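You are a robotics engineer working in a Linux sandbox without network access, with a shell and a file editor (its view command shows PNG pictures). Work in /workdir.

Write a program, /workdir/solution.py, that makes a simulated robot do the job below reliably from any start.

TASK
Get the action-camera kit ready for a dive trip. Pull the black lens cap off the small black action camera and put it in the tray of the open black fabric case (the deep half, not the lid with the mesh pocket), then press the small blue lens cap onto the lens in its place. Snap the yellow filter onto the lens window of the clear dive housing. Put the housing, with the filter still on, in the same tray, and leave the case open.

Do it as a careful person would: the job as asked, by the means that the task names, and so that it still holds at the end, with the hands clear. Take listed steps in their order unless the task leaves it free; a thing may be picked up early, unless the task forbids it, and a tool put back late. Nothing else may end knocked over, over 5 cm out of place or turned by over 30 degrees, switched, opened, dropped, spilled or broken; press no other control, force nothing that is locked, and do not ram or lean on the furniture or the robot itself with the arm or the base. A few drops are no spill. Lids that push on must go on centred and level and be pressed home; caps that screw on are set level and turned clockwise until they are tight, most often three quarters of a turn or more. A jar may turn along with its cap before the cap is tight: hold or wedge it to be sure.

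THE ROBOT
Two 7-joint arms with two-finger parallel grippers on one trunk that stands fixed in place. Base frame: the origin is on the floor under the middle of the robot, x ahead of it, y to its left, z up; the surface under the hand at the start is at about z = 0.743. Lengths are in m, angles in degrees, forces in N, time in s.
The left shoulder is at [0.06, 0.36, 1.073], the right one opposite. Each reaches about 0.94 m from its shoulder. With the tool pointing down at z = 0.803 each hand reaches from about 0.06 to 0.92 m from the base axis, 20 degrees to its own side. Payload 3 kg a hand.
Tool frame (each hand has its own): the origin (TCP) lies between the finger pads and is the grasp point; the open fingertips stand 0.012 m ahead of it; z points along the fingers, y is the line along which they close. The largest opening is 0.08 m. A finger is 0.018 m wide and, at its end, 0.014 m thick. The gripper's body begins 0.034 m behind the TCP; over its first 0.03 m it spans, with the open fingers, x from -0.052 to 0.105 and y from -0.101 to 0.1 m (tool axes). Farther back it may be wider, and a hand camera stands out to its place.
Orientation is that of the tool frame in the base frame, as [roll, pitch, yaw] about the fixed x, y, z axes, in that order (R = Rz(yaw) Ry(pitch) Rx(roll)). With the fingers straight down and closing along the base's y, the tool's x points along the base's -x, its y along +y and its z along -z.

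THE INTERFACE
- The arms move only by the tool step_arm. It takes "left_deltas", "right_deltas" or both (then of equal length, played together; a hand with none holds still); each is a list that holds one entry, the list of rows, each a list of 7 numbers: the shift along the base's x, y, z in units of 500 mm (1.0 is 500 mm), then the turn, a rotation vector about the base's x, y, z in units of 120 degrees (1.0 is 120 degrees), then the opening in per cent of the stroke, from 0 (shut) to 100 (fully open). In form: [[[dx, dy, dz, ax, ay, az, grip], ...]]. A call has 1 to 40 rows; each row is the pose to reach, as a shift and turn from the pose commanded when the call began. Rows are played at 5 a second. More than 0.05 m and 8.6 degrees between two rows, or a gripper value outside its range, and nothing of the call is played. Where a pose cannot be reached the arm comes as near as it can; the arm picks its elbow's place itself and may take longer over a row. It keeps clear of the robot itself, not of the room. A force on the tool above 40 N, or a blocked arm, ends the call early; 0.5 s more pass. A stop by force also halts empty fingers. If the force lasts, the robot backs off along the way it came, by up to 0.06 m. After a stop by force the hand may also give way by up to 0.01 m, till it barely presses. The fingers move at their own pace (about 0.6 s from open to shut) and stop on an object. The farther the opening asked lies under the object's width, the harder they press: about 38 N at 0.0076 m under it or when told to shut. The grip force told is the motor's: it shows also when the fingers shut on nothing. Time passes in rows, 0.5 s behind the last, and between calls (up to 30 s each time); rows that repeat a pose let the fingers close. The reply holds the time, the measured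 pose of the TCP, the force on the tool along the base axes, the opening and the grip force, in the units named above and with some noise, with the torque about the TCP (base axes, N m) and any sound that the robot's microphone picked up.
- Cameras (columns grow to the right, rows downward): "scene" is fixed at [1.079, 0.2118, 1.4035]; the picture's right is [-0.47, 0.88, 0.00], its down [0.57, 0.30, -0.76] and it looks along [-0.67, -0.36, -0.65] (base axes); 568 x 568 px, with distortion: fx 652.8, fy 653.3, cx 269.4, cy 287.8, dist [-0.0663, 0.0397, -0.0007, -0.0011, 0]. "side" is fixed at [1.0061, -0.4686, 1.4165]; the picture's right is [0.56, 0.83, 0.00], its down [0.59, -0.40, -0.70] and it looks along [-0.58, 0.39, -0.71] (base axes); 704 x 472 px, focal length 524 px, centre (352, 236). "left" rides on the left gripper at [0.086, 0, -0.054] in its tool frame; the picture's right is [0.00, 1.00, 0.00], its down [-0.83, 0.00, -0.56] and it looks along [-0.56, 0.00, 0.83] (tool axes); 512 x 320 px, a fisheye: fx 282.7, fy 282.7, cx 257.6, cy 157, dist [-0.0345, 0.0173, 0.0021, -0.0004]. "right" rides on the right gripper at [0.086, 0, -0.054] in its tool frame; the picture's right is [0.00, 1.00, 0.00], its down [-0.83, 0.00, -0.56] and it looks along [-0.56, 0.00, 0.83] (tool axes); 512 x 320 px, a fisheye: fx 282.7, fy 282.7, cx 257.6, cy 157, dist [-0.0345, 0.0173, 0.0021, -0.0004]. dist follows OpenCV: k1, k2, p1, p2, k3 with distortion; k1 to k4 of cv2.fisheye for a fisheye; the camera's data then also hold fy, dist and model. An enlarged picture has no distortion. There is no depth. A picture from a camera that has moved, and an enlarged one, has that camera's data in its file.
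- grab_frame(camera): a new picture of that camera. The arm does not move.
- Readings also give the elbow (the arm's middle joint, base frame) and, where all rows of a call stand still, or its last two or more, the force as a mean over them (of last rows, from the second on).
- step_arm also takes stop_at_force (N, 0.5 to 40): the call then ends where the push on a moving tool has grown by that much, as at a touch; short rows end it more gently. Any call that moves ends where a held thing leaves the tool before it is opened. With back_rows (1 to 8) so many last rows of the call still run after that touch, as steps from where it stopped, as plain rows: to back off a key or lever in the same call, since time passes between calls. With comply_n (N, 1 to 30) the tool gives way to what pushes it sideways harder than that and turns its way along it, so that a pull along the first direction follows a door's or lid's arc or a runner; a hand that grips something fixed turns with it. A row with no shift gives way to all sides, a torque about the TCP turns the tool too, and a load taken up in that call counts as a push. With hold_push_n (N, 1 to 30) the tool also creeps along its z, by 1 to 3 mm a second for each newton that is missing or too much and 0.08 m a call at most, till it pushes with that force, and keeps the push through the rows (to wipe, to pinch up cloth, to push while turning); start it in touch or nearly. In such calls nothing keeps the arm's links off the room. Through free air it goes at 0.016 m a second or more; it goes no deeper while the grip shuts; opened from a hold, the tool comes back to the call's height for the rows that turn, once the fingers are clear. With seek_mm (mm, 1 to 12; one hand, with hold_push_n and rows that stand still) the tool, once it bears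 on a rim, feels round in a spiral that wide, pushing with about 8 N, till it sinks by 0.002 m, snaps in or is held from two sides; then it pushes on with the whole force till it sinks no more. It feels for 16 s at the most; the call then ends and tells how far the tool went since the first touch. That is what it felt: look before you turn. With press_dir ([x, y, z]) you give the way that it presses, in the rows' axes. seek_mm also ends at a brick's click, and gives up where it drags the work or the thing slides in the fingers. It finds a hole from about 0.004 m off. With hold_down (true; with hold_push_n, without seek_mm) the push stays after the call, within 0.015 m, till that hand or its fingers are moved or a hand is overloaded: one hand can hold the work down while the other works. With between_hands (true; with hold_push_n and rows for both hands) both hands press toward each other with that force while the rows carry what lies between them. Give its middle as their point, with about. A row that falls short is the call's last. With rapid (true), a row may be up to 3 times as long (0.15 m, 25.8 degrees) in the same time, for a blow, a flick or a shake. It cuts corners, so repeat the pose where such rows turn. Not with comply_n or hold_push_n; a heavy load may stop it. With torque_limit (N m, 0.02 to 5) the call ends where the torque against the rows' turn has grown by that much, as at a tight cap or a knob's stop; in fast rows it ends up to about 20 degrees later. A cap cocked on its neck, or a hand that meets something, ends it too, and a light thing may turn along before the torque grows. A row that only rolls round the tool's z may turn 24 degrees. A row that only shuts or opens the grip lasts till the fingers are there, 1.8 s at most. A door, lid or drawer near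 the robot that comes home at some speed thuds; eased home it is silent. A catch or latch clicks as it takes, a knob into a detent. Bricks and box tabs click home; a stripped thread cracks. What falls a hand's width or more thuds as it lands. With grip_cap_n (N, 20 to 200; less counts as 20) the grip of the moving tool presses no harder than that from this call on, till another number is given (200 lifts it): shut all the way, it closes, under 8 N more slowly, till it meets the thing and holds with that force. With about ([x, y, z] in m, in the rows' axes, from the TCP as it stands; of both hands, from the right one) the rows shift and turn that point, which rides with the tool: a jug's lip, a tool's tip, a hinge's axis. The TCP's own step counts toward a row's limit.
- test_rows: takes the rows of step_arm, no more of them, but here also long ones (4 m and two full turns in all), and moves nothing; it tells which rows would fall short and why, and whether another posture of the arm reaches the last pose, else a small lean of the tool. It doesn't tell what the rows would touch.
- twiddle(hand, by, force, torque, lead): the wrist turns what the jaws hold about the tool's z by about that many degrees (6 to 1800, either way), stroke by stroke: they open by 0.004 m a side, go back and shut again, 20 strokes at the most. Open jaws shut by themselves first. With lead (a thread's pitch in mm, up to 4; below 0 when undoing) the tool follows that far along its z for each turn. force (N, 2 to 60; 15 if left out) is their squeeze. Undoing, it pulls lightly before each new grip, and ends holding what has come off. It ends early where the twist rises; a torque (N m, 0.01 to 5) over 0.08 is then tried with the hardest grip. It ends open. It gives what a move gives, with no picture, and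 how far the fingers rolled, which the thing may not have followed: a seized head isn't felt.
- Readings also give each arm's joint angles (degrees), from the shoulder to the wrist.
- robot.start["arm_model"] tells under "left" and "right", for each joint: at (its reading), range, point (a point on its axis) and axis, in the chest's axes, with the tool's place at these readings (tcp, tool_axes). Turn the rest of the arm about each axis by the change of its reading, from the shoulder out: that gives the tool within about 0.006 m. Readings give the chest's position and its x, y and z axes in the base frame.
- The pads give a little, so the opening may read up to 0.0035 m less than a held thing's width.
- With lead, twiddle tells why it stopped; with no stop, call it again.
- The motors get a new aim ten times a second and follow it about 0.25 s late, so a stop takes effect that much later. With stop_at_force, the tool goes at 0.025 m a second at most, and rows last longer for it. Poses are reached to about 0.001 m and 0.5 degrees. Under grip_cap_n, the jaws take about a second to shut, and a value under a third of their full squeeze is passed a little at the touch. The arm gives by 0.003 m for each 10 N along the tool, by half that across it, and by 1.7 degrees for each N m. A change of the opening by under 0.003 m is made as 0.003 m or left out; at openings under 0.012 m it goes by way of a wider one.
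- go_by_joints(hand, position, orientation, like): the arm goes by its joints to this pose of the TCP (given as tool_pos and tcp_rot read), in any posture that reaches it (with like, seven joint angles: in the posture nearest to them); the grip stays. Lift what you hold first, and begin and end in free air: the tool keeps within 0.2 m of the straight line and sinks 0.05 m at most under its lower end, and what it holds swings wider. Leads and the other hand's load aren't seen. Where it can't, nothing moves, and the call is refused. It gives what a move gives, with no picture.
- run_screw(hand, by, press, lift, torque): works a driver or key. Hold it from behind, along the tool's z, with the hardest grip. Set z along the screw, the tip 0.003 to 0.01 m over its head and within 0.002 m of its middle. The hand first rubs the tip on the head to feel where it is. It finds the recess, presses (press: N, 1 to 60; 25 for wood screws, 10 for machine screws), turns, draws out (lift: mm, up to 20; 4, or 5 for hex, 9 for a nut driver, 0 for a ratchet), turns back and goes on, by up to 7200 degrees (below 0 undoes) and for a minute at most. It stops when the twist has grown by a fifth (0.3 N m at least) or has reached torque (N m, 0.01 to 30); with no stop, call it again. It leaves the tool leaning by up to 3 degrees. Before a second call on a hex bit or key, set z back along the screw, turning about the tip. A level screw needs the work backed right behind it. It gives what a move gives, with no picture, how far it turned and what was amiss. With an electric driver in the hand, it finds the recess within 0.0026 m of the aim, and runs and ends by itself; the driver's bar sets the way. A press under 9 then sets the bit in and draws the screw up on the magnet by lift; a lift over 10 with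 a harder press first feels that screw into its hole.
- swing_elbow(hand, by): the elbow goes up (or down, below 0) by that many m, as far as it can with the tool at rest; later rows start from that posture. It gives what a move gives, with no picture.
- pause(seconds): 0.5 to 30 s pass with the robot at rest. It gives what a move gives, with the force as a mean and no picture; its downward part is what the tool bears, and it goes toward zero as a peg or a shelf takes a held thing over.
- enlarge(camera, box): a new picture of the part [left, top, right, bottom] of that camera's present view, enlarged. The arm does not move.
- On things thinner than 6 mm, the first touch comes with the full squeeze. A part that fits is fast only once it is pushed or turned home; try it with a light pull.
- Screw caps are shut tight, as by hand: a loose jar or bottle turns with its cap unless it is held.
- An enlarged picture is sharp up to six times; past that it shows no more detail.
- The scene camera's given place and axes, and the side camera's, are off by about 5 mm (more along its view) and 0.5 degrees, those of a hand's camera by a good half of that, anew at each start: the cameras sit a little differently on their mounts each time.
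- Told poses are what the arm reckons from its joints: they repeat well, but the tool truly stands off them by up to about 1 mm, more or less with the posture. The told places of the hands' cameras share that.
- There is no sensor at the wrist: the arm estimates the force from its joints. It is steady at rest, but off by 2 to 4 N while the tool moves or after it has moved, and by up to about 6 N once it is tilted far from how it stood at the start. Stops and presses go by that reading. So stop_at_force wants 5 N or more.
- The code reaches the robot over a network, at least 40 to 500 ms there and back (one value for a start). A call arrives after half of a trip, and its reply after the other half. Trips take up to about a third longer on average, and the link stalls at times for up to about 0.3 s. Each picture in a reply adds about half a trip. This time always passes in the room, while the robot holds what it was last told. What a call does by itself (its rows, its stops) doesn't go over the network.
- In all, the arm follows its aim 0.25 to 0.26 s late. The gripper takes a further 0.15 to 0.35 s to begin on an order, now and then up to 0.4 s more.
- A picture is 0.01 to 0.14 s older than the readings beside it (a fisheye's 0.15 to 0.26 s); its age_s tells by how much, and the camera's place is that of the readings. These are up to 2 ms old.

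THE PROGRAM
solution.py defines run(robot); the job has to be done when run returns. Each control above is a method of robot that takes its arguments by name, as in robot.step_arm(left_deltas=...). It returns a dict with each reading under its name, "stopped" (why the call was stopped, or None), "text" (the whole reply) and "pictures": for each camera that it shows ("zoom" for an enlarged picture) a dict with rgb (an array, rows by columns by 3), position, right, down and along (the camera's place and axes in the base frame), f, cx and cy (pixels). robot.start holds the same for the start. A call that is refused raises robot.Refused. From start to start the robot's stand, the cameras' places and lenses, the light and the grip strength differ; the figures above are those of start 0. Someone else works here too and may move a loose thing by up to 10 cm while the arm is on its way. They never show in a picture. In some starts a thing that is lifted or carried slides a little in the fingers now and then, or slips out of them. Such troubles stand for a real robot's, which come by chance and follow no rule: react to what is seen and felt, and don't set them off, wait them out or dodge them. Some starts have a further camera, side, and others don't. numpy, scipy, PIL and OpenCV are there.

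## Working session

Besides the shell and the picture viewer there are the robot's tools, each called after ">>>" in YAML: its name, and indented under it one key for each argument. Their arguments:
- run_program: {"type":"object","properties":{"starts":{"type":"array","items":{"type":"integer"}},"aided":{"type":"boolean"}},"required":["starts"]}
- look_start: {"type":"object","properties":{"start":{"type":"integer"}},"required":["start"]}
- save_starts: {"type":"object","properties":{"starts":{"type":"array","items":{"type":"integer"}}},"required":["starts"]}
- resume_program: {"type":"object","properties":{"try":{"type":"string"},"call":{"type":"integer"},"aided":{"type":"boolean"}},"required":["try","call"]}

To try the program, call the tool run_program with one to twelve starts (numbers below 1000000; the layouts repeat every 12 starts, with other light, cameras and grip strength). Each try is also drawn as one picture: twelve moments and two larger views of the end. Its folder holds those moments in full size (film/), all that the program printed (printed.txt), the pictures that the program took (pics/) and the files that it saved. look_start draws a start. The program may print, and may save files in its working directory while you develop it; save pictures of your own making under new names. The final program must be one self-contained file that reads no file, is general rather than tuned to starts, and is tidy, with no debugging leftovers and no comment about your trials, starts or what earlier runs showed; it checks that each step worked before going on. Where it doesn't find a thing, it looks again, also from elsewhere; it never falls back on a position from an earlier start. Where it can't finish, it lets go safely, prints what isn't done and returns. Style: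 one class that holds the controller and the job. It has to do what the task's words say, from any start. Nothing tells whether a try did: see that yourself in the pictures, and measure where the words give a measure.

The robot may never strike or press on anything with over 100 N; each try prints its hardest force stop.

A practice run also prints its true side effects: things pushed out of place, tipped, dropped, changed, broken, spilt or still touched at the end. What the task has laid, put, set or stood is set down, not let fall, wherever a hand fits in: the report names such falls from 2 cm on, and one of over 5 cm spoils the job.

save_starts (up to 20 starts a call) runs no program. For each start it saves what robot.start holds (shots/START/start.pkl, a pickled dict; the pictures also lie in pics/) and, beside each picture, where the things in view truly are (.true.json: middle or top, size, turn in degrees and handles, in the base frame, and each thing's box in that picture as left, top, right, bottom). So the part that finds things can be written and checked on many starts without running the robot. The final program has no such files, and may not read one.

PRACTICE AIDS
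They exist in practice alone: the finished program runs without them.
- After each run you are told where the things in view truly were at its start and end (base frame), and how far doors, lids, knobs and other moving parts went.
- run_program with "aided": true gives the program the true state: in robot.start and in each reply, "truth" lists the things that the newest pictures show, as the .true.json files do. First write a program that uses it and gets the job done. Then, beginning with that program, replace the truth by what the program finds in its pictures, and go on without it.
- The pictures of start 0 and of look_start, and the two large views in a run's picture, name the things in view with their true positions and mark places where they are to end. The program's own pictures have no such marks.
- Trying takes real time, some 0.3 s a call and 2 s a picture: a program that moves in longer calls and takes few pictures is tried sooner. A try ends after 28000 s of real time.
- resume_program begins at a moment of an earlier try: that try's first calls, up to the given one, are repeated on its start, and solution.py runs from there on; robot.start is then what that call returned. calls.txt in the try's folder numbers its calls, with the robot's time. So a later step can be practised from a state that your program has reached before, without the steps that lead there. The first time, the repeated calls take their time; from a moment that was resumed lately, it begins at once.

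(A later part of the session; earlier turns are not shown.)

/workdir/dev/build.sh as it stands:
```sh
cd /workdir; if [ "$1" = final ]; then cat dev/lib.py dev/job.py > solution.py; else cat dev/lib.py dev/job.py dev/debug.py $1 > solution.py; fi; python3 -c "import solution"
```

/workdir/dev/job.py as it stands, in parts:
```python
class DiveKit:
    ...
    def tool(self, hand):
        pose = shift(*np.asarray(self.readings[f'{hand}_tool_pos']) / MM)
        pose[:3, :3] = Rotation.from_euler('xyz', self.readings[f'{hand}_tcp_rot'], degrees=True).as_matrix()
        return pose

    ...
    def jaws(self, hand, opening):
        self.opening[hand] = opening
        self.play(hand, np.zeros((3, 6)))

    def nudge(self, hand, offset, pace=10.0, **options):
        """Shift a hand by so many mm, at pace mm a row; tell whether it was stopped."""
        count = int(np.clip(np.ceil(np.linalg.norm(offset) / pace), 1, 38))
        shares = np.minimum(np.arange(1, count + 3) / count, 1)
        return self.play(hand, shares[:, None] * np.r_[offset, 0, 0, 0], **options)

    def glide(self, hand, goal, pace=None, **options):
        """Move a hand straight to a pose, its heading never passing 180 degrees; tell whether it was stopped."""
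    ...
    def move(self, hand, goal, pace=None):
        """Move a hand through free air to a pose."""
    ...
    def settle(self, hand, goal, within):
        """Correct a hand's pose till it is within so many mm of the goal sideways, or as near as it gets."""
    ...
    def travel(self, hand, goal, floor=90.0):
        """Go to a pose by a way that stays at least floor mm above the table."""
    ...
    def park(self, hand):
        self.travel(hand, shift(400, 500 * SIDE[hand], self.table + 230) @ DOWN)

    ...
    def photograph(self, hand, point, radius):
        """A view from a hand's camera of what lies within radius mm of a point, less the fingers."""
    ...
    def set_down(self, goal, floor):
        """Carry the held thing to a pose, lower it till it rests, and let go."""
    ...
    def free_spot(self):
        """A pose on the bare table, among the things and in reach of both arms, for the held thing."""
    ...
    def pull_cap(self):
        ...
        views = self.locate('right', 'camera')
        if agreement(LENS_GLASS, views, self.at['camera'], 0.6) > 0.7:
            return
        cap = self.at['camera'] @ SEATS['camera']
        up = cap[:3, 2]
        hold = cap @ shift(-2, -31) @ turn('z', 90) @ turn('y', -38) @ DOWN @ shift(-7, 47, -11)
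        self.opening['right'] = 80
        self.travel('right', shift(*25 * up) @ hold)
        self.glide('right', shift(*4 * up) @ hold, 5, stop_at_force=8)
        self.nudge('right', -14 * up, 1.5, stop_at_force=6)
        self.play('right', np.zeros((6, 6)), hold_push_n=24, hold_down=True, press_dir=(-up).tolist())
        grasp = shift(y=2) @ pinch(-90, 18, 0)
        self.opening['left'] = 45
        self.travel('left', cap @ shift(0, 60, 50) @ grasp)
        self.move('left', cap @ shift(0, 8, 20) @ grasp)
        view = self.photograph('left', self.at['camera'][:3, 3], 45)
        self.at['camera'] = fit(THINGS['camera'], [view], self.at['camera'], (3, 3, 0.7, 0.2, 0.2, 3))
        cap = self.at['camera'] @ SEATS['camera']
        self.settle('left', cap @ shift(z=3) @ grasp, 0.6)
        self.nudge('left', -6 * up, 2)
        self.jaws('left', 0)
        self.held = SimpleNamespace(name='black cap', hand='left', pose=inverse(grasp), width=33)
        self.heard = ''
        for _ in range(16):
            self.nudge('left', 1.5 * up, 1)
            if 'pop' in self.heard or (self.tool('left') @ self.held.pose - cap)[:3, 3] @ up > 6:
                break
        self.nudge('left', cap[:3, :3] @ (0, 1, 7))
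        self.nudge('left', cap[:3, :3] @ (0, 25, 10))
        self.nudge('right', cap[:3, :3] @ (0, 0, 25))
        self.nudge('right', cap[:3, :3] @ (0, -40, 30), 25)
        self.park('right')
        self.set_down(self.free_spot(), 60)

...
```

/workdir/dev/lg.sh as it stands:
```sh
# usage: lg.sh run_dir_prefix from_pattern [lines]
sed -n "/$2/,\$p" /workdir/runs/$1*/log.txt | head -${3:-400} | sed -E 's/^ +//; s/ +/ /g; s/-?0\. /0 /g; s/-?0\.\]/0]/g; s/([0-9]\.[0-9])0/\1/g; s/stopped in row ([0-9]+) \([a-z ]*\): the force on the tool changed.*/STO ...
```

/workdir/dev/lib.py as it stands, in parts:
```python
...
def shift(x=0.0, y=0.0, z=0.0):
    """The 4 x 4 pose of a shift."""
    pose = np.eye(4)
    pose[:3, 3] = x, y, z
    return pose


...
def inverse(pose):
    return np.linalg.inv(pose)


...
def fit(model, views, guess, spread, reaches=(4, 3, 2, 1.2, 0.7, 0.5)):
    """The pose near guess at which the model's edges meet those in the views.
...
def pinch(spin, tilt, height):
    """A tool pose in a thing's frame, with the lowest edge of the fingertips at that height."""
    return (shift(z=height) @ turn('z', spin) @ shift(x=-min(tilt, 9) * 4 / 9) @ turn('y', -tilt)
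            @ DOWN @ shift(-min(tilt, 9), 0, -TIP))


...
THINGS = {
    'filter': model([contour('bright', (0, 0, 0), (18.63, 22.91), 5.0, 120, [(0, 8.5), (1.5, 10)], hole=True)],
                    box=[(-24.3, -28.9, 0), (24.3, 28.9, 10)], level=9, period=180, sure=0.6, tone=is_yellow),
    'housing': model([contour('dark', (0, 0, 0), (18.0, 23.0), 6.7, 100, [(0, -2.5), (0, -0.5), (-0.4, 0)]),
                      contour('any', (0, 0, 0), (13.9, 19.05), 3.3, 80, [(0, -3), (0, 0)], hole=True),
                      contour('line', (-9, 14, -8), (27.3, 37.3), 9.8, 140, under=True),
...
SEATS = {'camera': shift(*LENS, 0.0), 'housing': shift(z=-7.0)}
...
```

View /workdir/dev/out/a.png

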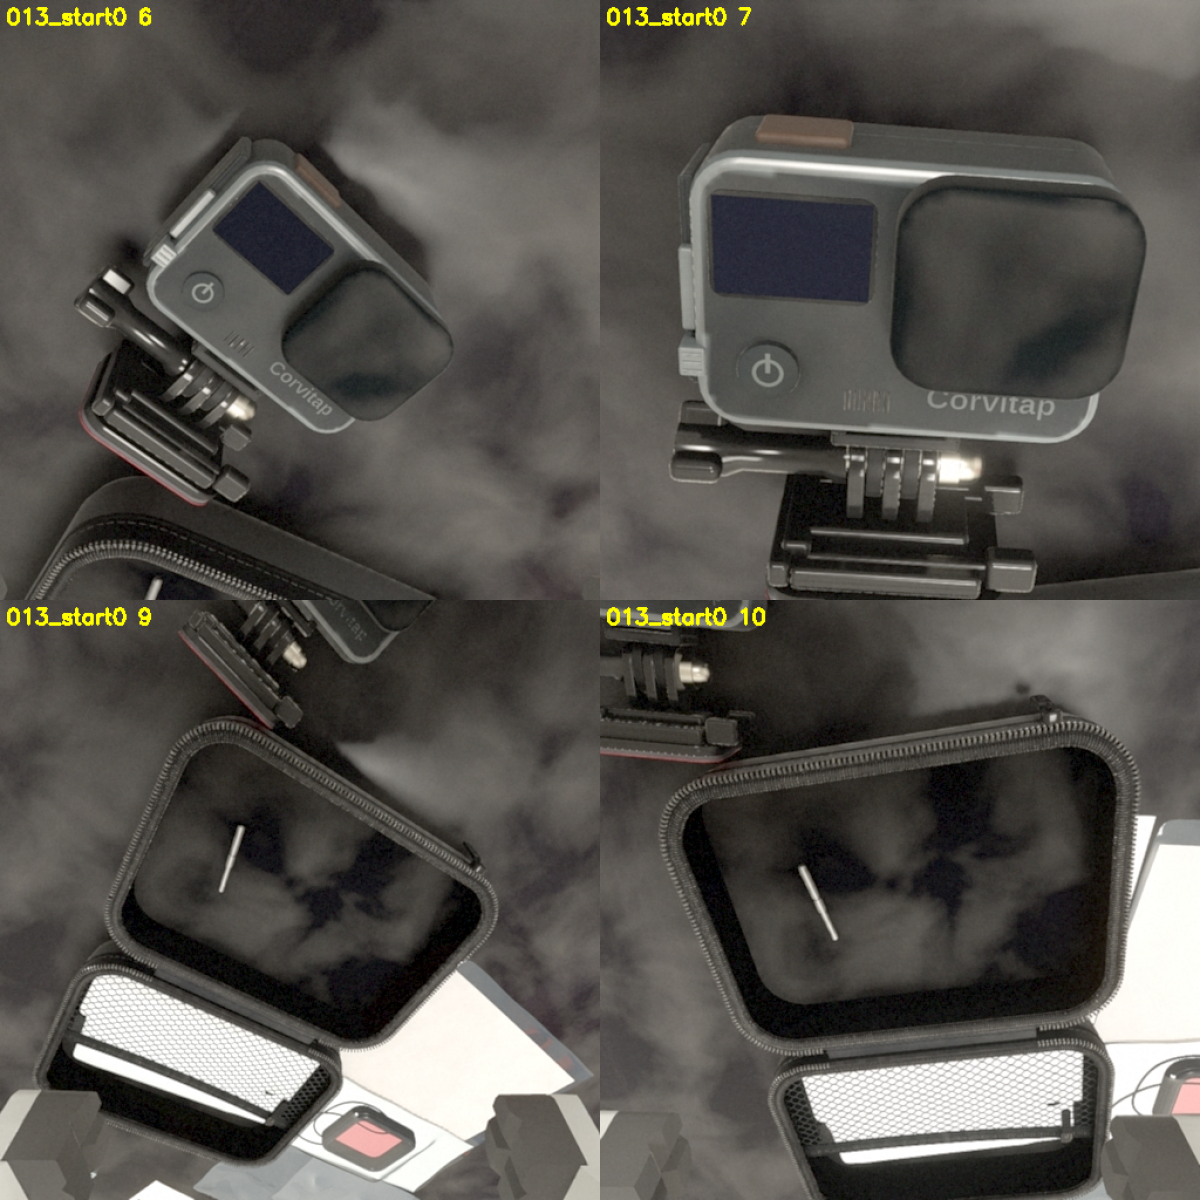

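```bash
cd /workdir && grep -l -i click runs/*/*.txt; grep -h -i -o "heard: [a-z ,]*" runs/*/*.txt | sort | uniq -c; cat runs/013_start0/calls.txt | sed -n 28,40p | cut -c1-150
```

```text
      4 heard: pop
28 63.1 s enlarge
29 65.9 s step_arm
30 66.0 s enlarge
31 70.4 s step_arm
32 71.4 s step_arm
33 73.2 s step_arm
34 75.2 s step_arm
35 77.0 s step_arm
36 81.1 s step_arm
37 83.1 s step_arm
38 83.2 s enlarge
39 85.0 s step_arm
40 86.0 s step_arm
```

```bash
cd /workdir && python3 - <<'E'
s=open('dev/job.py').read()
old=s[s.index("        self.glide('right', shift(*4 * up) @ hold, 5, stop_at_force=8)"):s.index("        self.park('right')\n        self.set_down(self.free_spot(), 60)")]
new='''        self.glide('right', shift(*4 * up) @ hold, 5, stop_at_force=8)
        grasp = shift(y=2) @ pinch(-90, 18, 0)
        self.opening['left'] = 45
        self.travel('left', cap @ shift(0, 60, 50) @ grasp)
        self.move('left', cap @ shift(0, 8, 20) @ grasp)
        view = self.photograph('left', self.at['camera'][:3, 3], 45)
        self.at['camera'] = fit(THINGS['camera'], [view], self.at['camera'], (3, 3, 0.7, 0.2, 0.2, 3))
        cap = self.at['camera'] @ SEATS['camera']
        self.settle('left', cap @ shift(z=3) @ grasp, 0.6)
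        self.nudge('left', -6 * up, 2)
        self.jaws('left', 0)
        self.nudge('right', (0, 0, -18), 4)
        self.held = SimpleNamespace(name='black cap', hand='left', pose=inverse(grasp), width=33)
        self.heard = ''
        for step in (5, 3, 3, 3, 3, 3):
            self.nudge('left', step * up, 2)
            if 'pop' in self.heard or (self.tool('left') @ self.held.pose - cap)[:3, 3] @ up > 6:
                break
        self.photograph('left', self.at['camera'][:3, 3], 45)
        self.nudge('right', (0, 0, 16), 16)
        self.nudge('left', cap[:3, :3] @ (0, 1, 7))
        self.nudge('left', cap[:3, :3] @ (0, 25, 10))
        self.photograph('left', self.at['camera'][:3, 3], 45)
        self.nudge('right', cap[:3, :3] @ (0, -40, 40), 15)
'''
s=s.replace(old,new)
open('dev/job.py','w').write(s)
E
sh dev/build.sh
```

```text
(no output)
```

>>> run_program:
  starts: [0]
  aided: true

```text
start 0: the program ran to its end; ended at 379 s after 246 calls; force stops 0; side effects: none; picture: runs/014_start0/film.png
truly, at the start (base frame, m): action camera middle [0.615, -0.221, 0.76], turned -95.0 degrees; clear dive housing middle [0.59, -0.021, 0.766], turned -92.0 degrees; black storage case tray top [0.746, -0.141, 0.748], turned -82.0 degrees; yellow dive filter middle [0.593, 0.119, 0.748], turned -92.0 degrees; camera record button middle [0.59, -0.236, 0.756], slid to -0.0 (shut 0.0, open 0.001); housing thumb screw middle [0.561, -0.006, 0.759], turned to 0.0 degrees (shut 0.0, open 180.0); housing latch middle [0.6, 0.021, 0.756], turned to -0.0 degrees (shut 0.0, open 80.0); black lens cap middle [0.608, -0.205, 0.774], turned -95.0 degrees; camera power button middle [0.623, -0.243, 0.771], slid to -0.0 (shut 0.0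, open 0.001); camera battery door middle [0.612, -0.255, 0.757], turned to 0.2 degrees (shut 0.0, open 90.0); housing buckle middle [0.549, -0.03, 0.759], turned to 0.0 degrees (shut 0.0, open -50.0); blue lens cap middle [0.505, -0.118, 0.747], turned -92.0 degrees; housing record button middle [0.631, -0.005, 0.759], slid to -0.0 (shut 0.0, open 0.003); mount thumb screw middle [0.648, -0.247, 0.76], turned to 0.0 degrees (shut 0.0, open 180.0); housing back door middle [0.598, -0.021, 0.745], turned to -0.0 degrees (shut 0.0, open 150.0); tilting camera mount middle [0.647, -0.224, 0.76], turned -95.0 degrees
truly, at the end (base frame, m): action camera middle [0.616, -0.221, 0.76], turned -94.0 degrees; clear dive housing middle [0.746, -0.117, 0.771], turned -82.0 degrees; black storage case tray top [0.746, -0.141, 0.748], turned -82.0 degrees; parcel scale tare button middle [0.71, 0.51, 0.762], slid to -0.0 (shut 0.0, open 0.002); camera battery door middle [0.613, -0.255, 0.757], turned to 0.2 degrees (shut 0.0, open 90.0); thumb screw middle [0.703, -0.391, 0.75], turned -62.0 degrees; camera record button middle [0.591, -0.237, 0.756], slid to -0.0 (shut 0.0, open 0.001); camera power button middle [0.624, -0.243, 0.771], slid to -0.0 (shut 0.0, open 0.001); blue lens cap middle [0.608, -0.205, 0.774], turned -93.0 degrees; mount thumb screw middle [0.65, -0.247, 0.76], turned to 0.0 degrees (shut 0.0, open 180.0); camera battery middle [0.763, -0.516, 0.749], turned -117.0 degrees; tilting camera mount middle [0.648, -0.223, 0.76], turned -94.0 degrees; mount buckle middle [0.663, -0.226, 0.761], turned to 0.2 degrees (shut 0.0, open 50.0); fitted adhesive base middle [0.67, -0.225, 0.761], turned -97.0 degrees; magenta dive filter middle [0.758, -0.637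, 0.748], turned -84.0 degrees
truly, parts that move: camera record button slides from 0 (shut) to 1 (open) mm: -0 at the start, -0 to -0 on the way, -0 at the end; housing thumb screw turns from 0 (shut) to 180 (open) degrees: 0 at the start, 0 to 0 on the way, 0 at the end; housing latch turns from 0 (shut) to 80 (open) degrees: -0 at the start, -0 to 0.2 on the way, 0 at the end; camera power button slides from 0 (shut) to 1 (open) mm: -0 at the start, -0 to -0 on the way, -0 at the end; camera battery door turns from 0 (shut) to 90 (open) degrees: 0.2 at the start, 0.2 to 0.2 on the way, 0.2 at the end; housing buckle turns from 0 (shut) to -50 (open) degrees: 0 at the start, 0 to 0 on the way, 0 at the end; housing record button slides from 0 (shut) to 3 (open) mm: -0 at the start, -0 to -0 on the way, -0 at the end; mount thumb screw turns from 0 (shut) to 180 (open) degrees: 0 at the start, 0 to 0 on the way, 0 at the end
```

```bash
cd /workdir && sh dev/lg.sh 014 "#33 t" 150 165
```

```text
#33 t74 r [ 1.4 0.6 -20.7 0.1 -0.3 0.3] G -> (555.7 -233.2 782.8 | h85.58 t-37.8,-4.26) F [0.0 2.3 -1.3] w79.9/80 g 0.0 
#34 t78 l [ 207.6 -643.8 -139.6 -11.4 -17.5 -94.1] -> (607.1 -144.5 833.7 | h-94.31 t-17.9,4.28) F [-0.4 -0.3 1.8] w44.8/45 g 0.1 
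#35 t80 l [ -1.3 -51.4 -29.9 -0.1 -0.3 -0.3] -> (606.0 -195.6 803.5 | h-94.68 t-17.7,4.76) F [-1.4 -2.1 -0.6] w44.8/45 g 0.0 
#36 view 8 left
fit camera [8] (614.28 -220.66 770.23 | h-4.61 t4.55,-0.02) d [ 0.72 0.55 -0.06 -0.03 0 -0.04] agree [0.54]
> settle left (607.33 -203.49 786.81 | h-94.61 t-17.96,4.55) 0.6
#37 t82 l [ 1.3 -7.9 -16.7 -0.2 0.2 0 ] -> (607.6 -203.3 787.1 | h-94.68 t-18.4,4.55) F [-0.7 -2.7 2.4] w44.8/45 g 0.0 
#38 t83 l [-0.2 -0.2 -0.2 0.4 0 0 ] -> (607.7 -203.4 787.3 | h-94.68 t-17.7,4.76) F [-2.7 -0.6 1.0] w44.8/45 g 0.1 
#39 t84 l [ 0.5 0 -6. 0 0 0 ] -> (608.2 -203.6 782.8 | h-94.72 t-17.7,4.95) F [-1.4 -1.0 2.6] w44.8/45 g 0.1 
#40 t86 l [0 0 0 0 0 0] -> (609.0 -204.0 782.9 | h-94.65 t-17.7,4.86) F [-1.4 -1.4 3.9] w31.8/0 g 38.2 
#41 t88 r [ 0 0 -18. 0 0 0] -> (555.1 -232.7 776.6 | h85.77 t-37.7,-7.74) F [-9.2 0.2 32.4] w79.4/80 g 0.0 
#42 t90 l [-0.4 0 5. 0 0 0 ] -> (608.1 -203.3 784.9 | h-94.59 t-17.5,4.77) F [3.3 -5.2 -1.8] w31.8/0 g 38.0 heard: pop
#43 view 9 left
#44 t91 r [ 0 0 16. 0 0 0] -> (555.4 -232.6 780.1 | h85.61 t-37.8,-4.74) F [0.0 0.0 -0.5] w79.9/80 g 0.0 
#45 t92 l [-0.5 1. 7. 0 0 0 ] -> (607.0 -202.7 793.5 | h-94.65 t-17.5,4.58) F [-0.2 -2.8 -0.8] w31.8/0 g 38.3 
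#46 t94 l [ 1.2 25. 10 0 0 0 ] -> (608.1 -177.3 802.9 | h-94.65 t-17.5,4.58) F [-2.2 -3.0 0.6] w31.8/0 g 38.4 
#47 view 10 left
#48 t96 r [ -6.4 -39.6 39.9 0 0 0 ] -> (549.0 -272.6 820.1 | h85.68 t-37.8,-4.66) F [0.8 1.5 -1.5] w79.9/80 g 0.1 
#49 t97 r [ 0 0 13. 0 0 0] -> (548.5 -272.5 833.3 | h85.68 t-37.8,-4.66) F [-0.5 1.1 -1.7] w79.9/80 g 0.0 
#50 t101 r [-148.5 -227.5 139.8 -24.7 34. -83.8] -> (399.8 -500.1 973.0 | h-0.3 t0.0,0.2) F [-0.6 -0.2 -1.7] w79.9/80 g 0.1 
> free_spot
< free_spot (588.94 -118.73 743.12 | h115.28 t0.0,0.0)
> set_down (588.94 -118.73 743.12 | h115.28 t0.0,0.0) 60
#51 t106 l [-20 58.4 0 -4.9 2.7 119.9] -> (588.7 -119.1 802.5 | h25.36 t-18.2,0.19) F [-1.1 -2.7 1.2] w31.8/0 g 37.7 
> settle left (587.9 -119.22 803.12 | h25.28 t-18.0,0.0) 0.6
#52 t107 l [-0.6 -0.1 0.5 0 0 0 ] -> (587.4 -119.6 804.1 | h25.26 t-18.2,0.19) F [-0.7 -2.8 1.2] w31.8/0 g 37.7 
#53 t108 l [ 0.4 0.3 -0.8 0 0 0 ] -> (588.4 -119.1 803.0 | h25.23 t-18.2,0.09) F [-0.7 -3.4 1.2] w31.8/0 g 37.8 
#54 t111 l [ -0.5 -0.1 -42.7 -0.2 0.1 0.1] G -> (587.3 -119.0 759.9 | h25.26 t-18.2,0.19) F [-0.9 -1.3 -1.0] w31.8/0 g 37.9 
#55 t113 l [ 0 0 -9. 0 0 0] G -> (587.6 -119.3 757.3 | h25.23 t-18.2,0.09) F [-1.7 -2.3 1.8] w31.8/0 g 37.4 STOP6
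#56 t114 l [0 0 2. 0 0 0] -> (587.5 -119.3 759.2 | h25.26 t-18.2,0.19) F [-1.3 -2.7 0.9] w31.8/0 g 38.1 
> release
#57 t116 l [0 0 0 0 0 0] -> (587.5 -119.3 759.2 | h25.28 t-18.2,-0.38) F [-1.1 -1.7 -0.2] w36.8/37 g 0.0 
#58 t117 l [ 0 0 30 0 0 0] -> (587.8 -118.8 788.8 | h25.28 t-18.2,-0.38) F [-0.8 -2.0 1.0] w36.8/37 g 0.1 
> stow_cap
> locate right case
#59 t118 l [ 0 0 44.3 0 0 0 ] -> (587.5 -119.3 833.8 | h25.28 t-18.2,-0.38) F [-0.8 -1.9 -0.4] w36.8/37 g 0.1 
#60 t122 l [-187.5 619.3 139.3 -3.6 18. -25.1] -> (399.6 499.8 972.6 | h0.1 t0.0,0.4) F [-0.3 -1.4 0.7] w36.8/37 g 0.0 
#61 t125 r [321.1 339.8 -48. -0.2 0 40.2] -> (721.1 -159.9 924.7 | h40.1 t0.0,-0.0) F [-0.5 1.2 -1.6] w79.9/80 g 0.0 
#62 view 11 right
detect case [11] (744.31 -142.44 780.13 | h8.41 t-0.37,0.08) [0.7] 2.8s
#63 t130 r [ 9.2 17.5 -27.2 0 0 -40.1] -> (730.9 -142.2 897.8 | h-0.2 t0.0,-0.1) F [0.2 1.2 0.2] w79.9/80 g 0.1 
#64 view 12 right
fit case [11 12] (744.43 -142.34 779.89 | h8.47 t-0.56,0.22) d [ 0.13 0.08 -0.24 0.13 0.2 0.07] agree [0.68 0.48]
< locate [ns(id=11),ns(id=12)]
> locate right black cap
#65 t133 r [-138.7 26.5 -64.7 0.1 0 40.2] -> (591.8 -115.8 833.5 | h40.1 t-0.2,0.2) F [-1.6 1.2 -1.6] w79.9/80 g 0.0 
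#66 t134 r [ 0.4 0.1 -3.8 -0.3 0 -0.1] -> (592.2 -116.4 829.7 | h40.0 t0.3,-0.1) F [-0.3 -0.1 -1.8] w79.9/80 g 0.1 
#67 view 13 right
detect black cap [13] (587.55 -119.22 744.52 | h114.87 t0.0,-0.13) [0.95] 0.3s
#68 t135 r [ 0 0 3.4 0 0 0 ] -> (591.9 -116.4 832.9 | h40.0 t0.3,-0.1) F [0.3 1.1 -2.2] w79.9/80 g 0.0 
#69 t137 r [ 15.3 -2.8 0.2 0.2 -0.3 -40 ] -> (607.4 -119.0 833.0 | h-0.2 t0.1,0.0) F [-0.9 0.8 -1.5] w79.9/80 g 0.1 
#70 t138 r [ -0.2 -0.2 -29.9 0 -0.1 0.2] -> (607.3 -119.7 803.2 | h-0.1 t0.1,0.0) F [-0.3 2.3 0.6] w79.9/80 g 0.0 
#71 view 14 right
fit black cap [13 14] (588.45 -118.55 743.13 | h115.08 t-0.11,-0.24) d [ 0.23 -1.09 -1.39 -0.11 0.11 0.21] agree [0.89 0.95]
< locate [ns(id=13),ns(id=14)]
> plan black cap [(718.37 -173.38 748.12 | h8.47 t0.0,0.0),(718.37 -173.38 748.12 | h98.47 t0.0,0.0),(718.37 -173.38 748.12 | h-171.53 t0.0,0.0),(718.37 -173.38 748.
< plan ns(name=black cap,hand=right,grasp=(0.0 -0.0 13.0 | h180.0 t-0.0,0.0),goal=(718.37 -173.38 748.12 | h-171.53 t0.0,0.0),cost=5.288147536448177)
> take ns(name=black cap,hand=right,grasp=(0.0 -0.0 13.0 | h180.0 t-0.0,0.0),goal=(718.37 -173.38 748.12 | h-171.53 t0.0,0.0),cost=5.288147536448177)
#72 t139 r [ 0 0 29.9 0 0 0 ] -> (607.1 -119.1 833.1 | h-0.1 t0.1,0.0) F [0.5 0.5 -0.7] w48.0/48 g 0.1 
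#73 t142 r [-18.7 0.6 0 0.1 -0.3 -64.8] -> (588.5 -118.8 833.2 | h-64.5 t-0.3,0.4) F [-0.4 1.4 -1.5] w48.0/48 g 0.0 
#74 t143 r [ -0.1 0.3 -32.1 0.1 0.2 -0.4] -> (588.5 -118.3 800.9 | h-64.9 t-0.3,0.2) F [2.3 0.6 0.5] w48.0/48 g 0.1 
#75 t146 r [ -0.1 -0.2 -42.8 0.2 0 0 ] G -> (588.4 -118.3 758.2 | h-64.9 t-0.3,0.2) F [1.8 1.8 -1.6] w48.0/48 g 0.0 
> settle right (588.39 -118.55 756.13 | h-64.92 t-0.11,0.24) 0.5
#76 t147 r [0 -0.2 -1.7 0 0 0 ] -> (588.4 -118.3 757.1 | h-64.9 t-0.3,0.2) F [0.9 1.1 -1.7] w48.0/48 g 0.1 
#77 view 15 right
fit black cap [15] (588.51 -118.36 743.19 | h115.01 t-0.15,-0.27) d [ 0.15 -0.13 0.06 -0.03 0.05 -0.08] agree [1.0]
#78 t149 r [0 0 0 0 0 0] -> (588.4 -118.0 756.6 | h-64.9 t0.2,0.1) F [0.3 0.9 -0.9] w30.4/30 g 1.5 
> set_down (718.37 -173.38 748.12 | h-171.53 t0.0,0.0) 60
#79 t150 r [ 0 0 46.5 0 0 0 ] -> (588.1 -118.9 803.5 | h-64.9 t0.2,0.1) F [1.5 1.8 -2.1] w30.4/30 g 1.6 
#80 t153 r [130.1 -54.5 -0.4 -0.2 -0.3 73.4] -> (718.0 -173.3 802.8 | h8.2 t-0.2,0.1) F [0.5 2.8 -1.3] w30.4/30 g 1.2 
> settle right (718.16 -173.38 803.12 | h8.55 t-0.15,0.02) 0.6
#81 t156 r [ 0.2 -0.1 -37.9 -0.1 0 0.3] G -> (718.5 -173.4 764.3 | h8.6 t-0.3,0.1) F [-2.3 0.4 -0.8] w30.4/30 g 1.9 
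#82 t158 r [ 0 0 -9. 0 0 0] G -> (718.9 -173.3 760.6 | h8.6 t-0.2,0.1) F [-0.4 0.6 -1.9] w30.5/30 g 1.2 STOP8
#83 t159 r [0 0 2. 0 0 0] -> (718.9 -173.2 762.9 | h8.6 t-0.3,0.1) F [-0.3 1.1 -1.2] w30.4/30 g 1.6 
> release
#84 t161 r [0 0 0 0 0 0] -> (718.9 -173.3 762.9 | h8.6 t-0.3,0.1) F [-0.2 1.2 -1.2] w40.5/40 g 0.1 
#85 t163 r [ 0 0 30 0 0 0] -> (718.6 -173.6 792.3 | h8.6 t-0.3,0.1) F [-0.9 1.2 -2.1] w40.5/40 g 0.0 
> mate right blue cap camera
> locate right camera
#86 t164 r [ 0 0 40.8 0 0 0 ] -> (718.5 -172.8 832.8 | h8.6 t-0.3,0.1) F [0.3 -0.8 -1.5] w40.5/40 g 0.0 
#87 t166 r [-106.5 -49.7 35.5 -0.2 0.2 31.4] -> (611.9 -223.0 868.4 | h40.1 t-0.2,-0.2) F [0.6 0.9 -0.6] w40.5/40 g 0.1 
#88 view 16 right
detect camera [16] (613.96 -220.49 769.78 | h-4.56 t4.44,0.05) [0.81] 0.7s
#89 t168 r [ 14.1 2.5 -26.7 0.1 0.3 -40.1] -> (626.4 -220.6 842.1 | h0.0 t0.3,-0.1) F [-1.2 1.0 -1.7] w40.5/40 g 0.0 
#90 view 17 right
fit camera [16 17] (613.48 -220.73 770.57 | h-4.65 t4.44,-0.29) d [-0.4 -0.27 0.82 -0.34 0 -0.07] agree [0.8 0.89]
< locate [ns(id=16),ns(id=17)]
> locate right blue cap
#91 t171 r [-117. 103.2 -9. 0.2 -0.3 40 ] -> (508.8 -116.9 833.1 | h40.2 t-0.2,0.0) F [1.6 0.4 -0.6] w40.5/40 g 0.0 
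#92 t172 r [ 0.6 -0.5 -8.6 -0.1 0.2 -0.2] -> (509.1 -117.9 824.1 | h39.8 t0.2,0.2) F [0.4 2.8 -0.2] w40.5/40 g 0.0 
#93 view 18 right
detect blue cap [18] (504.43 -118.27 743.73 | h-1.64 t0.04,0.06) [1.0] 0.3s
#94 t173 r [ 0 0 9. 0 0 0] -> (509.4 -117.8 832.8 | h39.8 t0.2,0.1) F [0.0 0.2 0.6] w40.5/40 g 0.1 
#95 t175 r [ 14.7 -0.5 0.3 0 -0.2 -39.8] -> (524.5 -118.2 834.1 | h-0.1 t0.1,0.2) F [0.0 2.4 -1.7] w40.5/40 g 0.1 
#96 t176 r [ -0.4 -0.1 -31.7 -0.2 -0.1 0.1] -> (523.4 -118.2 801.9 | h-0.0 t-0.1,-0.3) F [0.2 1.8 -1.0] w40.5/40 g 0.1 
#97 view 19 right
fit blue cap [18 19] (504.34 -118.45 744.14 | h-1.67 t-0.14,-0.04) d [-0.09 -0.18 0.41 -0.1 0.19 -0.04] agree [1.0 1.0]
< locate [ns(id=18),ns(id=19)]
> plan blue cap [(607.81 -204.82 769.95 | h-4.65 t4.44,-0.29),(607.81 -204.82 769.95 | h175.35 t-4.44,0.29)] [right] [camera]
< plan ns(name=blue cap,hand=right,grasp=(-0.0 0.0 13.0 | h-0.0 t-0.0,0.0),goal=(607.81 -204.82 769.95 | h-4.65 t4.44,-0.29),cost=-4.034540513604055)
> take ns(name=blue cap,hand=right,grasp=(-0.0 0.0 13.0 | h-0.0 t-0.0,0.0),goal=(607.81 -204.82 769.95 | h-4.65 t4.44,-0.29),cost=-4.034540513604055)
#98 t178 r [ 0 0 31.2 0 0 0 ] -> (523.6 -118.2 832.9 | h-0.0 t-0.1,-0.3) F [-1.4 0.6 -1.4] w48.4/48 g 0.1 
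#99 t179 r [-19.2 -0.2 0.2 0.3 0.2 -1.7] -> (504.4 -118.6 833.5 | h-1.5 t0.1,0.2) F [-0.4 1.3 -1.7] w48.4/48 g 0.0 
#100 t180 r [ 0 0.2 -31.4 -0.2 0 -0.2] -> (504.7 -118.6 801.7 | h-1.9 t0.3,-0.0) F [-1.0 1.3 -2.0] w48.4/48 g 0.0 
#101 t183 r [ -0.3 0.2 -42.6 0 -0.2 0.2] G -> (504.8 -118.5 759.7 | h-1.4 t0.0,-0.4) F [-0.5 -0.5 -0.1] w48.4/48 g 0.0 
> settle right (504.37 -118.44 757.14 | h-1.67 t0.14,-0.04) 0.5
#102 t184 r [-0.4 0.1 -2.6 0.4 0.1 -0.3] -> (504.7 -118.2 757.1 | h-1.9 t0.3,-0.0) F [-0.4 -1.2 -0.7] w48.4/48 g 0.0 
#103 view 20 right
fit blue cap [20] (504.66 -118.19 743.9 | h-1.62 t-0.09,-0.03) d [ 0.31 0.26 -0.24 0.01 -0.05 0.05] agree [1.0]
#104 t186 r [0 0 0 0 0 0] -> (504.7 -118.0 756.9 | h-1.9 t0.3,-0.0) F [-1.2 -0.3 1.6] w28.7/30 g 2.6 
#105 t187 r [ 0 0 46.2 0 0 0 ] -> (503.9 -117.9 803.4 | h-1.9 t0.1,0.1) F [-1.6 1.0 -0.9] w28.6/30 g 2.8 
#106 t189 r [125.9 -88.7 3.7 -0.6 -4.4 -3. ] -> (630.1 -206.8 806.8 | h-4.81 t-4.4,-0.1) F [-0.8 -0.9 -1.8] w28.6/30 g 3.3 
#107 view 21 right
fit model [21] (631.39 -207.07 793.07 | h-4.55 t5.68,0.01) d [ 0.71 0.04 -0.42 0.17 -1.05 -0.02] agree [0.97]
fit camera [21] (612.96 -220.78 770.98 | h-4.51 t4.45,-0.3) d [-0.48 -0.09 0.45 0 -0.02 0.14] agree [0.8]
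#108 t191 r [-15.1 1.5 11.9 -0.2 1.1 0 ] -> (614.5 -205.4 818.4 | h-4.82 t-3.0,-0.4) F [0.0 -0.5 -0.8] w28.6/30 g 1.8 
#109 view 22 right
fit model [22] (616.51 -206.04 804.47 | h-4.63 t4.49,-0.11) d [ 0.54 -0.07 -0.41 0.12 -0.21 -0.09] agree [1.0]
fit camera [22] (612.41 -221.25 770.67 | h-4.25 t4.44,-0.33) d [-0.52 -0.51 -0.27 -0.01 0.01 0.26] agree [0.81]
#110 t192 r [-10.7 0.4 -15.3 -0.2 0 0.4] -> (604.4 -204.7 803.5 | h-4.35 t-3.3,-0.8) F [1.4 0.5 -0.5] w28.6/30 g 2.8 
#111 t194 r [-0.6 -0.3 -9.4 0.3 0.2 -0.1] -> (603.9 -205.2 794.2 | h-4.42 t-3.1,-0.3) F [-1.1 0.7 -1.0] w34.7/30 g 21.2 
#112 view 23 right
fit model [23] (605.95 -205.4 780.34 | h-4.17 t4.44,-0.08) d [ 0.17 -0.03 0.22 0 0.07 0 ] agree [0.37]
> settle right (603.67 -204.92 792.9 | h-4.47 t-3.11,-0.54) 0.22
#113 t195 r [-0.2 0.2 -1. 0 0 0 ] -> (603.6 -205.2 793.0 | h-4.42 t-3.1,-0.3) F [-0.4 1.6 -0.2] w34.9/30 g 21.4 
#114 t196 r [ 0.1 0.2 -0.1 0 0 0 ] -> (603.6 -205.2 793.0 | h-4.42 t-3.1,-0.3) F [-0.4 1.6 -0.2] w34.9/30 g 22.3 
#115 t197 r [ 0.1 0.2 -0.1 0 0 0 ] -> (603.2 -204.4 792.9 | h-4.42 t-3.1,-0.3) F [-0.4 2.4 -0.8] w34.9/30 g 21.5 
#116 t198 r [ 0.4 -0.4 0 0 0 0 ] -> (603.8 -205.1 793.1 | h-4.42 t-3.1,-0.3) F [-0.2 2.1 -1.0] w34.9/30 g 21.5 
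#117 t199 r [ 0.1 0 -1. 0 0 0 ] -> (603.7 -205.2 792.1 | h-4.42 t-3.1,-0.3) F [0.0 1.2 -2.2] w34.9/30 g 20.3 
#118 t200 r [ 0.1 0 -1. 0 0 0 ] -> (604.6 -204.7 790.4 | h-4.42 t-3.1,-0.3) F [0.5 1.1 -1.4] w34.9/30 g 21.6 
#119 t202 r [ 0.1 0 -1. 0 0 0 ] -> (604.4 -204.8 789.7 | h-4.42 t-3.1,-0.3) F [0.9 0.7 -1.5] w34.9/30 g 21.6 
#120 t203 r [ 0.1 0 -1. 0 0 0 ] -> (604.4 -204.9 789.2 | h-4.42 t-3.1,-0.3) F [1.1 0.4 0.0] w34.9/30 g 21.4 
#121 t204 r [ 0.1 0 -1. 0 0 0 ] -> (604.4 -204.9 789.2 | h-4.42 t-3.1,-0.3) F [0.8 0.2 1.5] w34.9/30 g 21.9 
#122 t205 r [ 0.1 0 -1. 0 0 0 ] -> (604.6 -204.8 789.1 | h-4.41 t-3.2,-0.2) F [0.2 0.2 4.1] w34.9/30 g 20.8 
#123 t206 r [ 0.1 0 -1. 0 0 0 ] -> (604.9 -204.7 789.0 | h-4.42 t-3.3,-0.3) F [-0.5 0.0 6.5] w34.9/30 g 21.6 
#124 t208 r [ 0.1 0 -1. 0 0 0 ] -> (605.2 -204.4 788.7 | h-4.42 t-3.4,-0.3) F [-1.3 0.0 8.8] w34.9/30 g 21.4 
#125 t209 r [ 0.1 0 -1. 0 0 0 ] -> (605.3 -204.5 788.6 | h-4.41 t-3.5,-0.2) F [-0.1 0.5 10.5] w34.9/30 g 21.5 
#126 view 24 right
> release [0,0,50]
#127 t211 r [0 0 0 0 0 0] -> (605.2 -204.5 788.7 | h-4.31 t-3.5,-0.1) F [1.3 -0.6 -0.7] w39.8/40 g 0.0 
#128 t213 r [ 0 0 50 0 0 0] -> (605.0 -205.0 833.4 | h-4.32 t-3.0,-0.4) F [0.8 0.9 -0.9] w39.8/40 g 0.1 
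#129 view 25 right
> press right (604.87 -205.12 792.97 | h-4.25 t-4.44,-0.33) 0
#130 t215 r [ -1.7 0.1 -20.5 0 -1.4 0.1] -> (603.0 -205.4 813.2 | h-4.32 t-4.2,-0.3) F [0.9 2.5 -0.8] w0.0/0 g 29.8 
> settle right (604.72 -205.09 794.96 | h-4.25 t-4.44,-0.33) 0.5
#131 t217 r [ 1.7 0.3 -18.2 0 -0.2 0.1] -> (605.1 -204.6 795.8 | h-4.4 t-4.6,-0.0) F [-1.7 0.7 -1.3] w0.0/0 g 29.6 
#132 t218 r [-0.3 -0.4 -0.7 0 0 0 ] -> (605.1 -204.9 794.6 | h-4.41 t-4.5,-0.1) F [-1.8 0.1 -2.3] w0.0/0 g 29.7 
#133 t220 r [ 0.2 0 -2. 0 0 0 ] -> (605.0 -204.4 792.5 | h-4.4 t-4.5,-0.0) F [-1.1 0.8 -2.1] w0.0/0 g 29.6 
#134 t221 r [ 0.2 0 -2. 0 0 0 ] -> (605.1 -204.8 791.0 | h-4.4 t-4.5,-0.0) F [-0.8 -0.2 0.8] w0.0/0 g 30.0 
#135 t223 r [ 0.2 0 -2. 0 0 0 ] -> (605.2 -204.7 790.6 | h-4.4 t-4.6,-0.0) F [-2.3 -0.6 6.2] w0.0/0 g 29.1 
```

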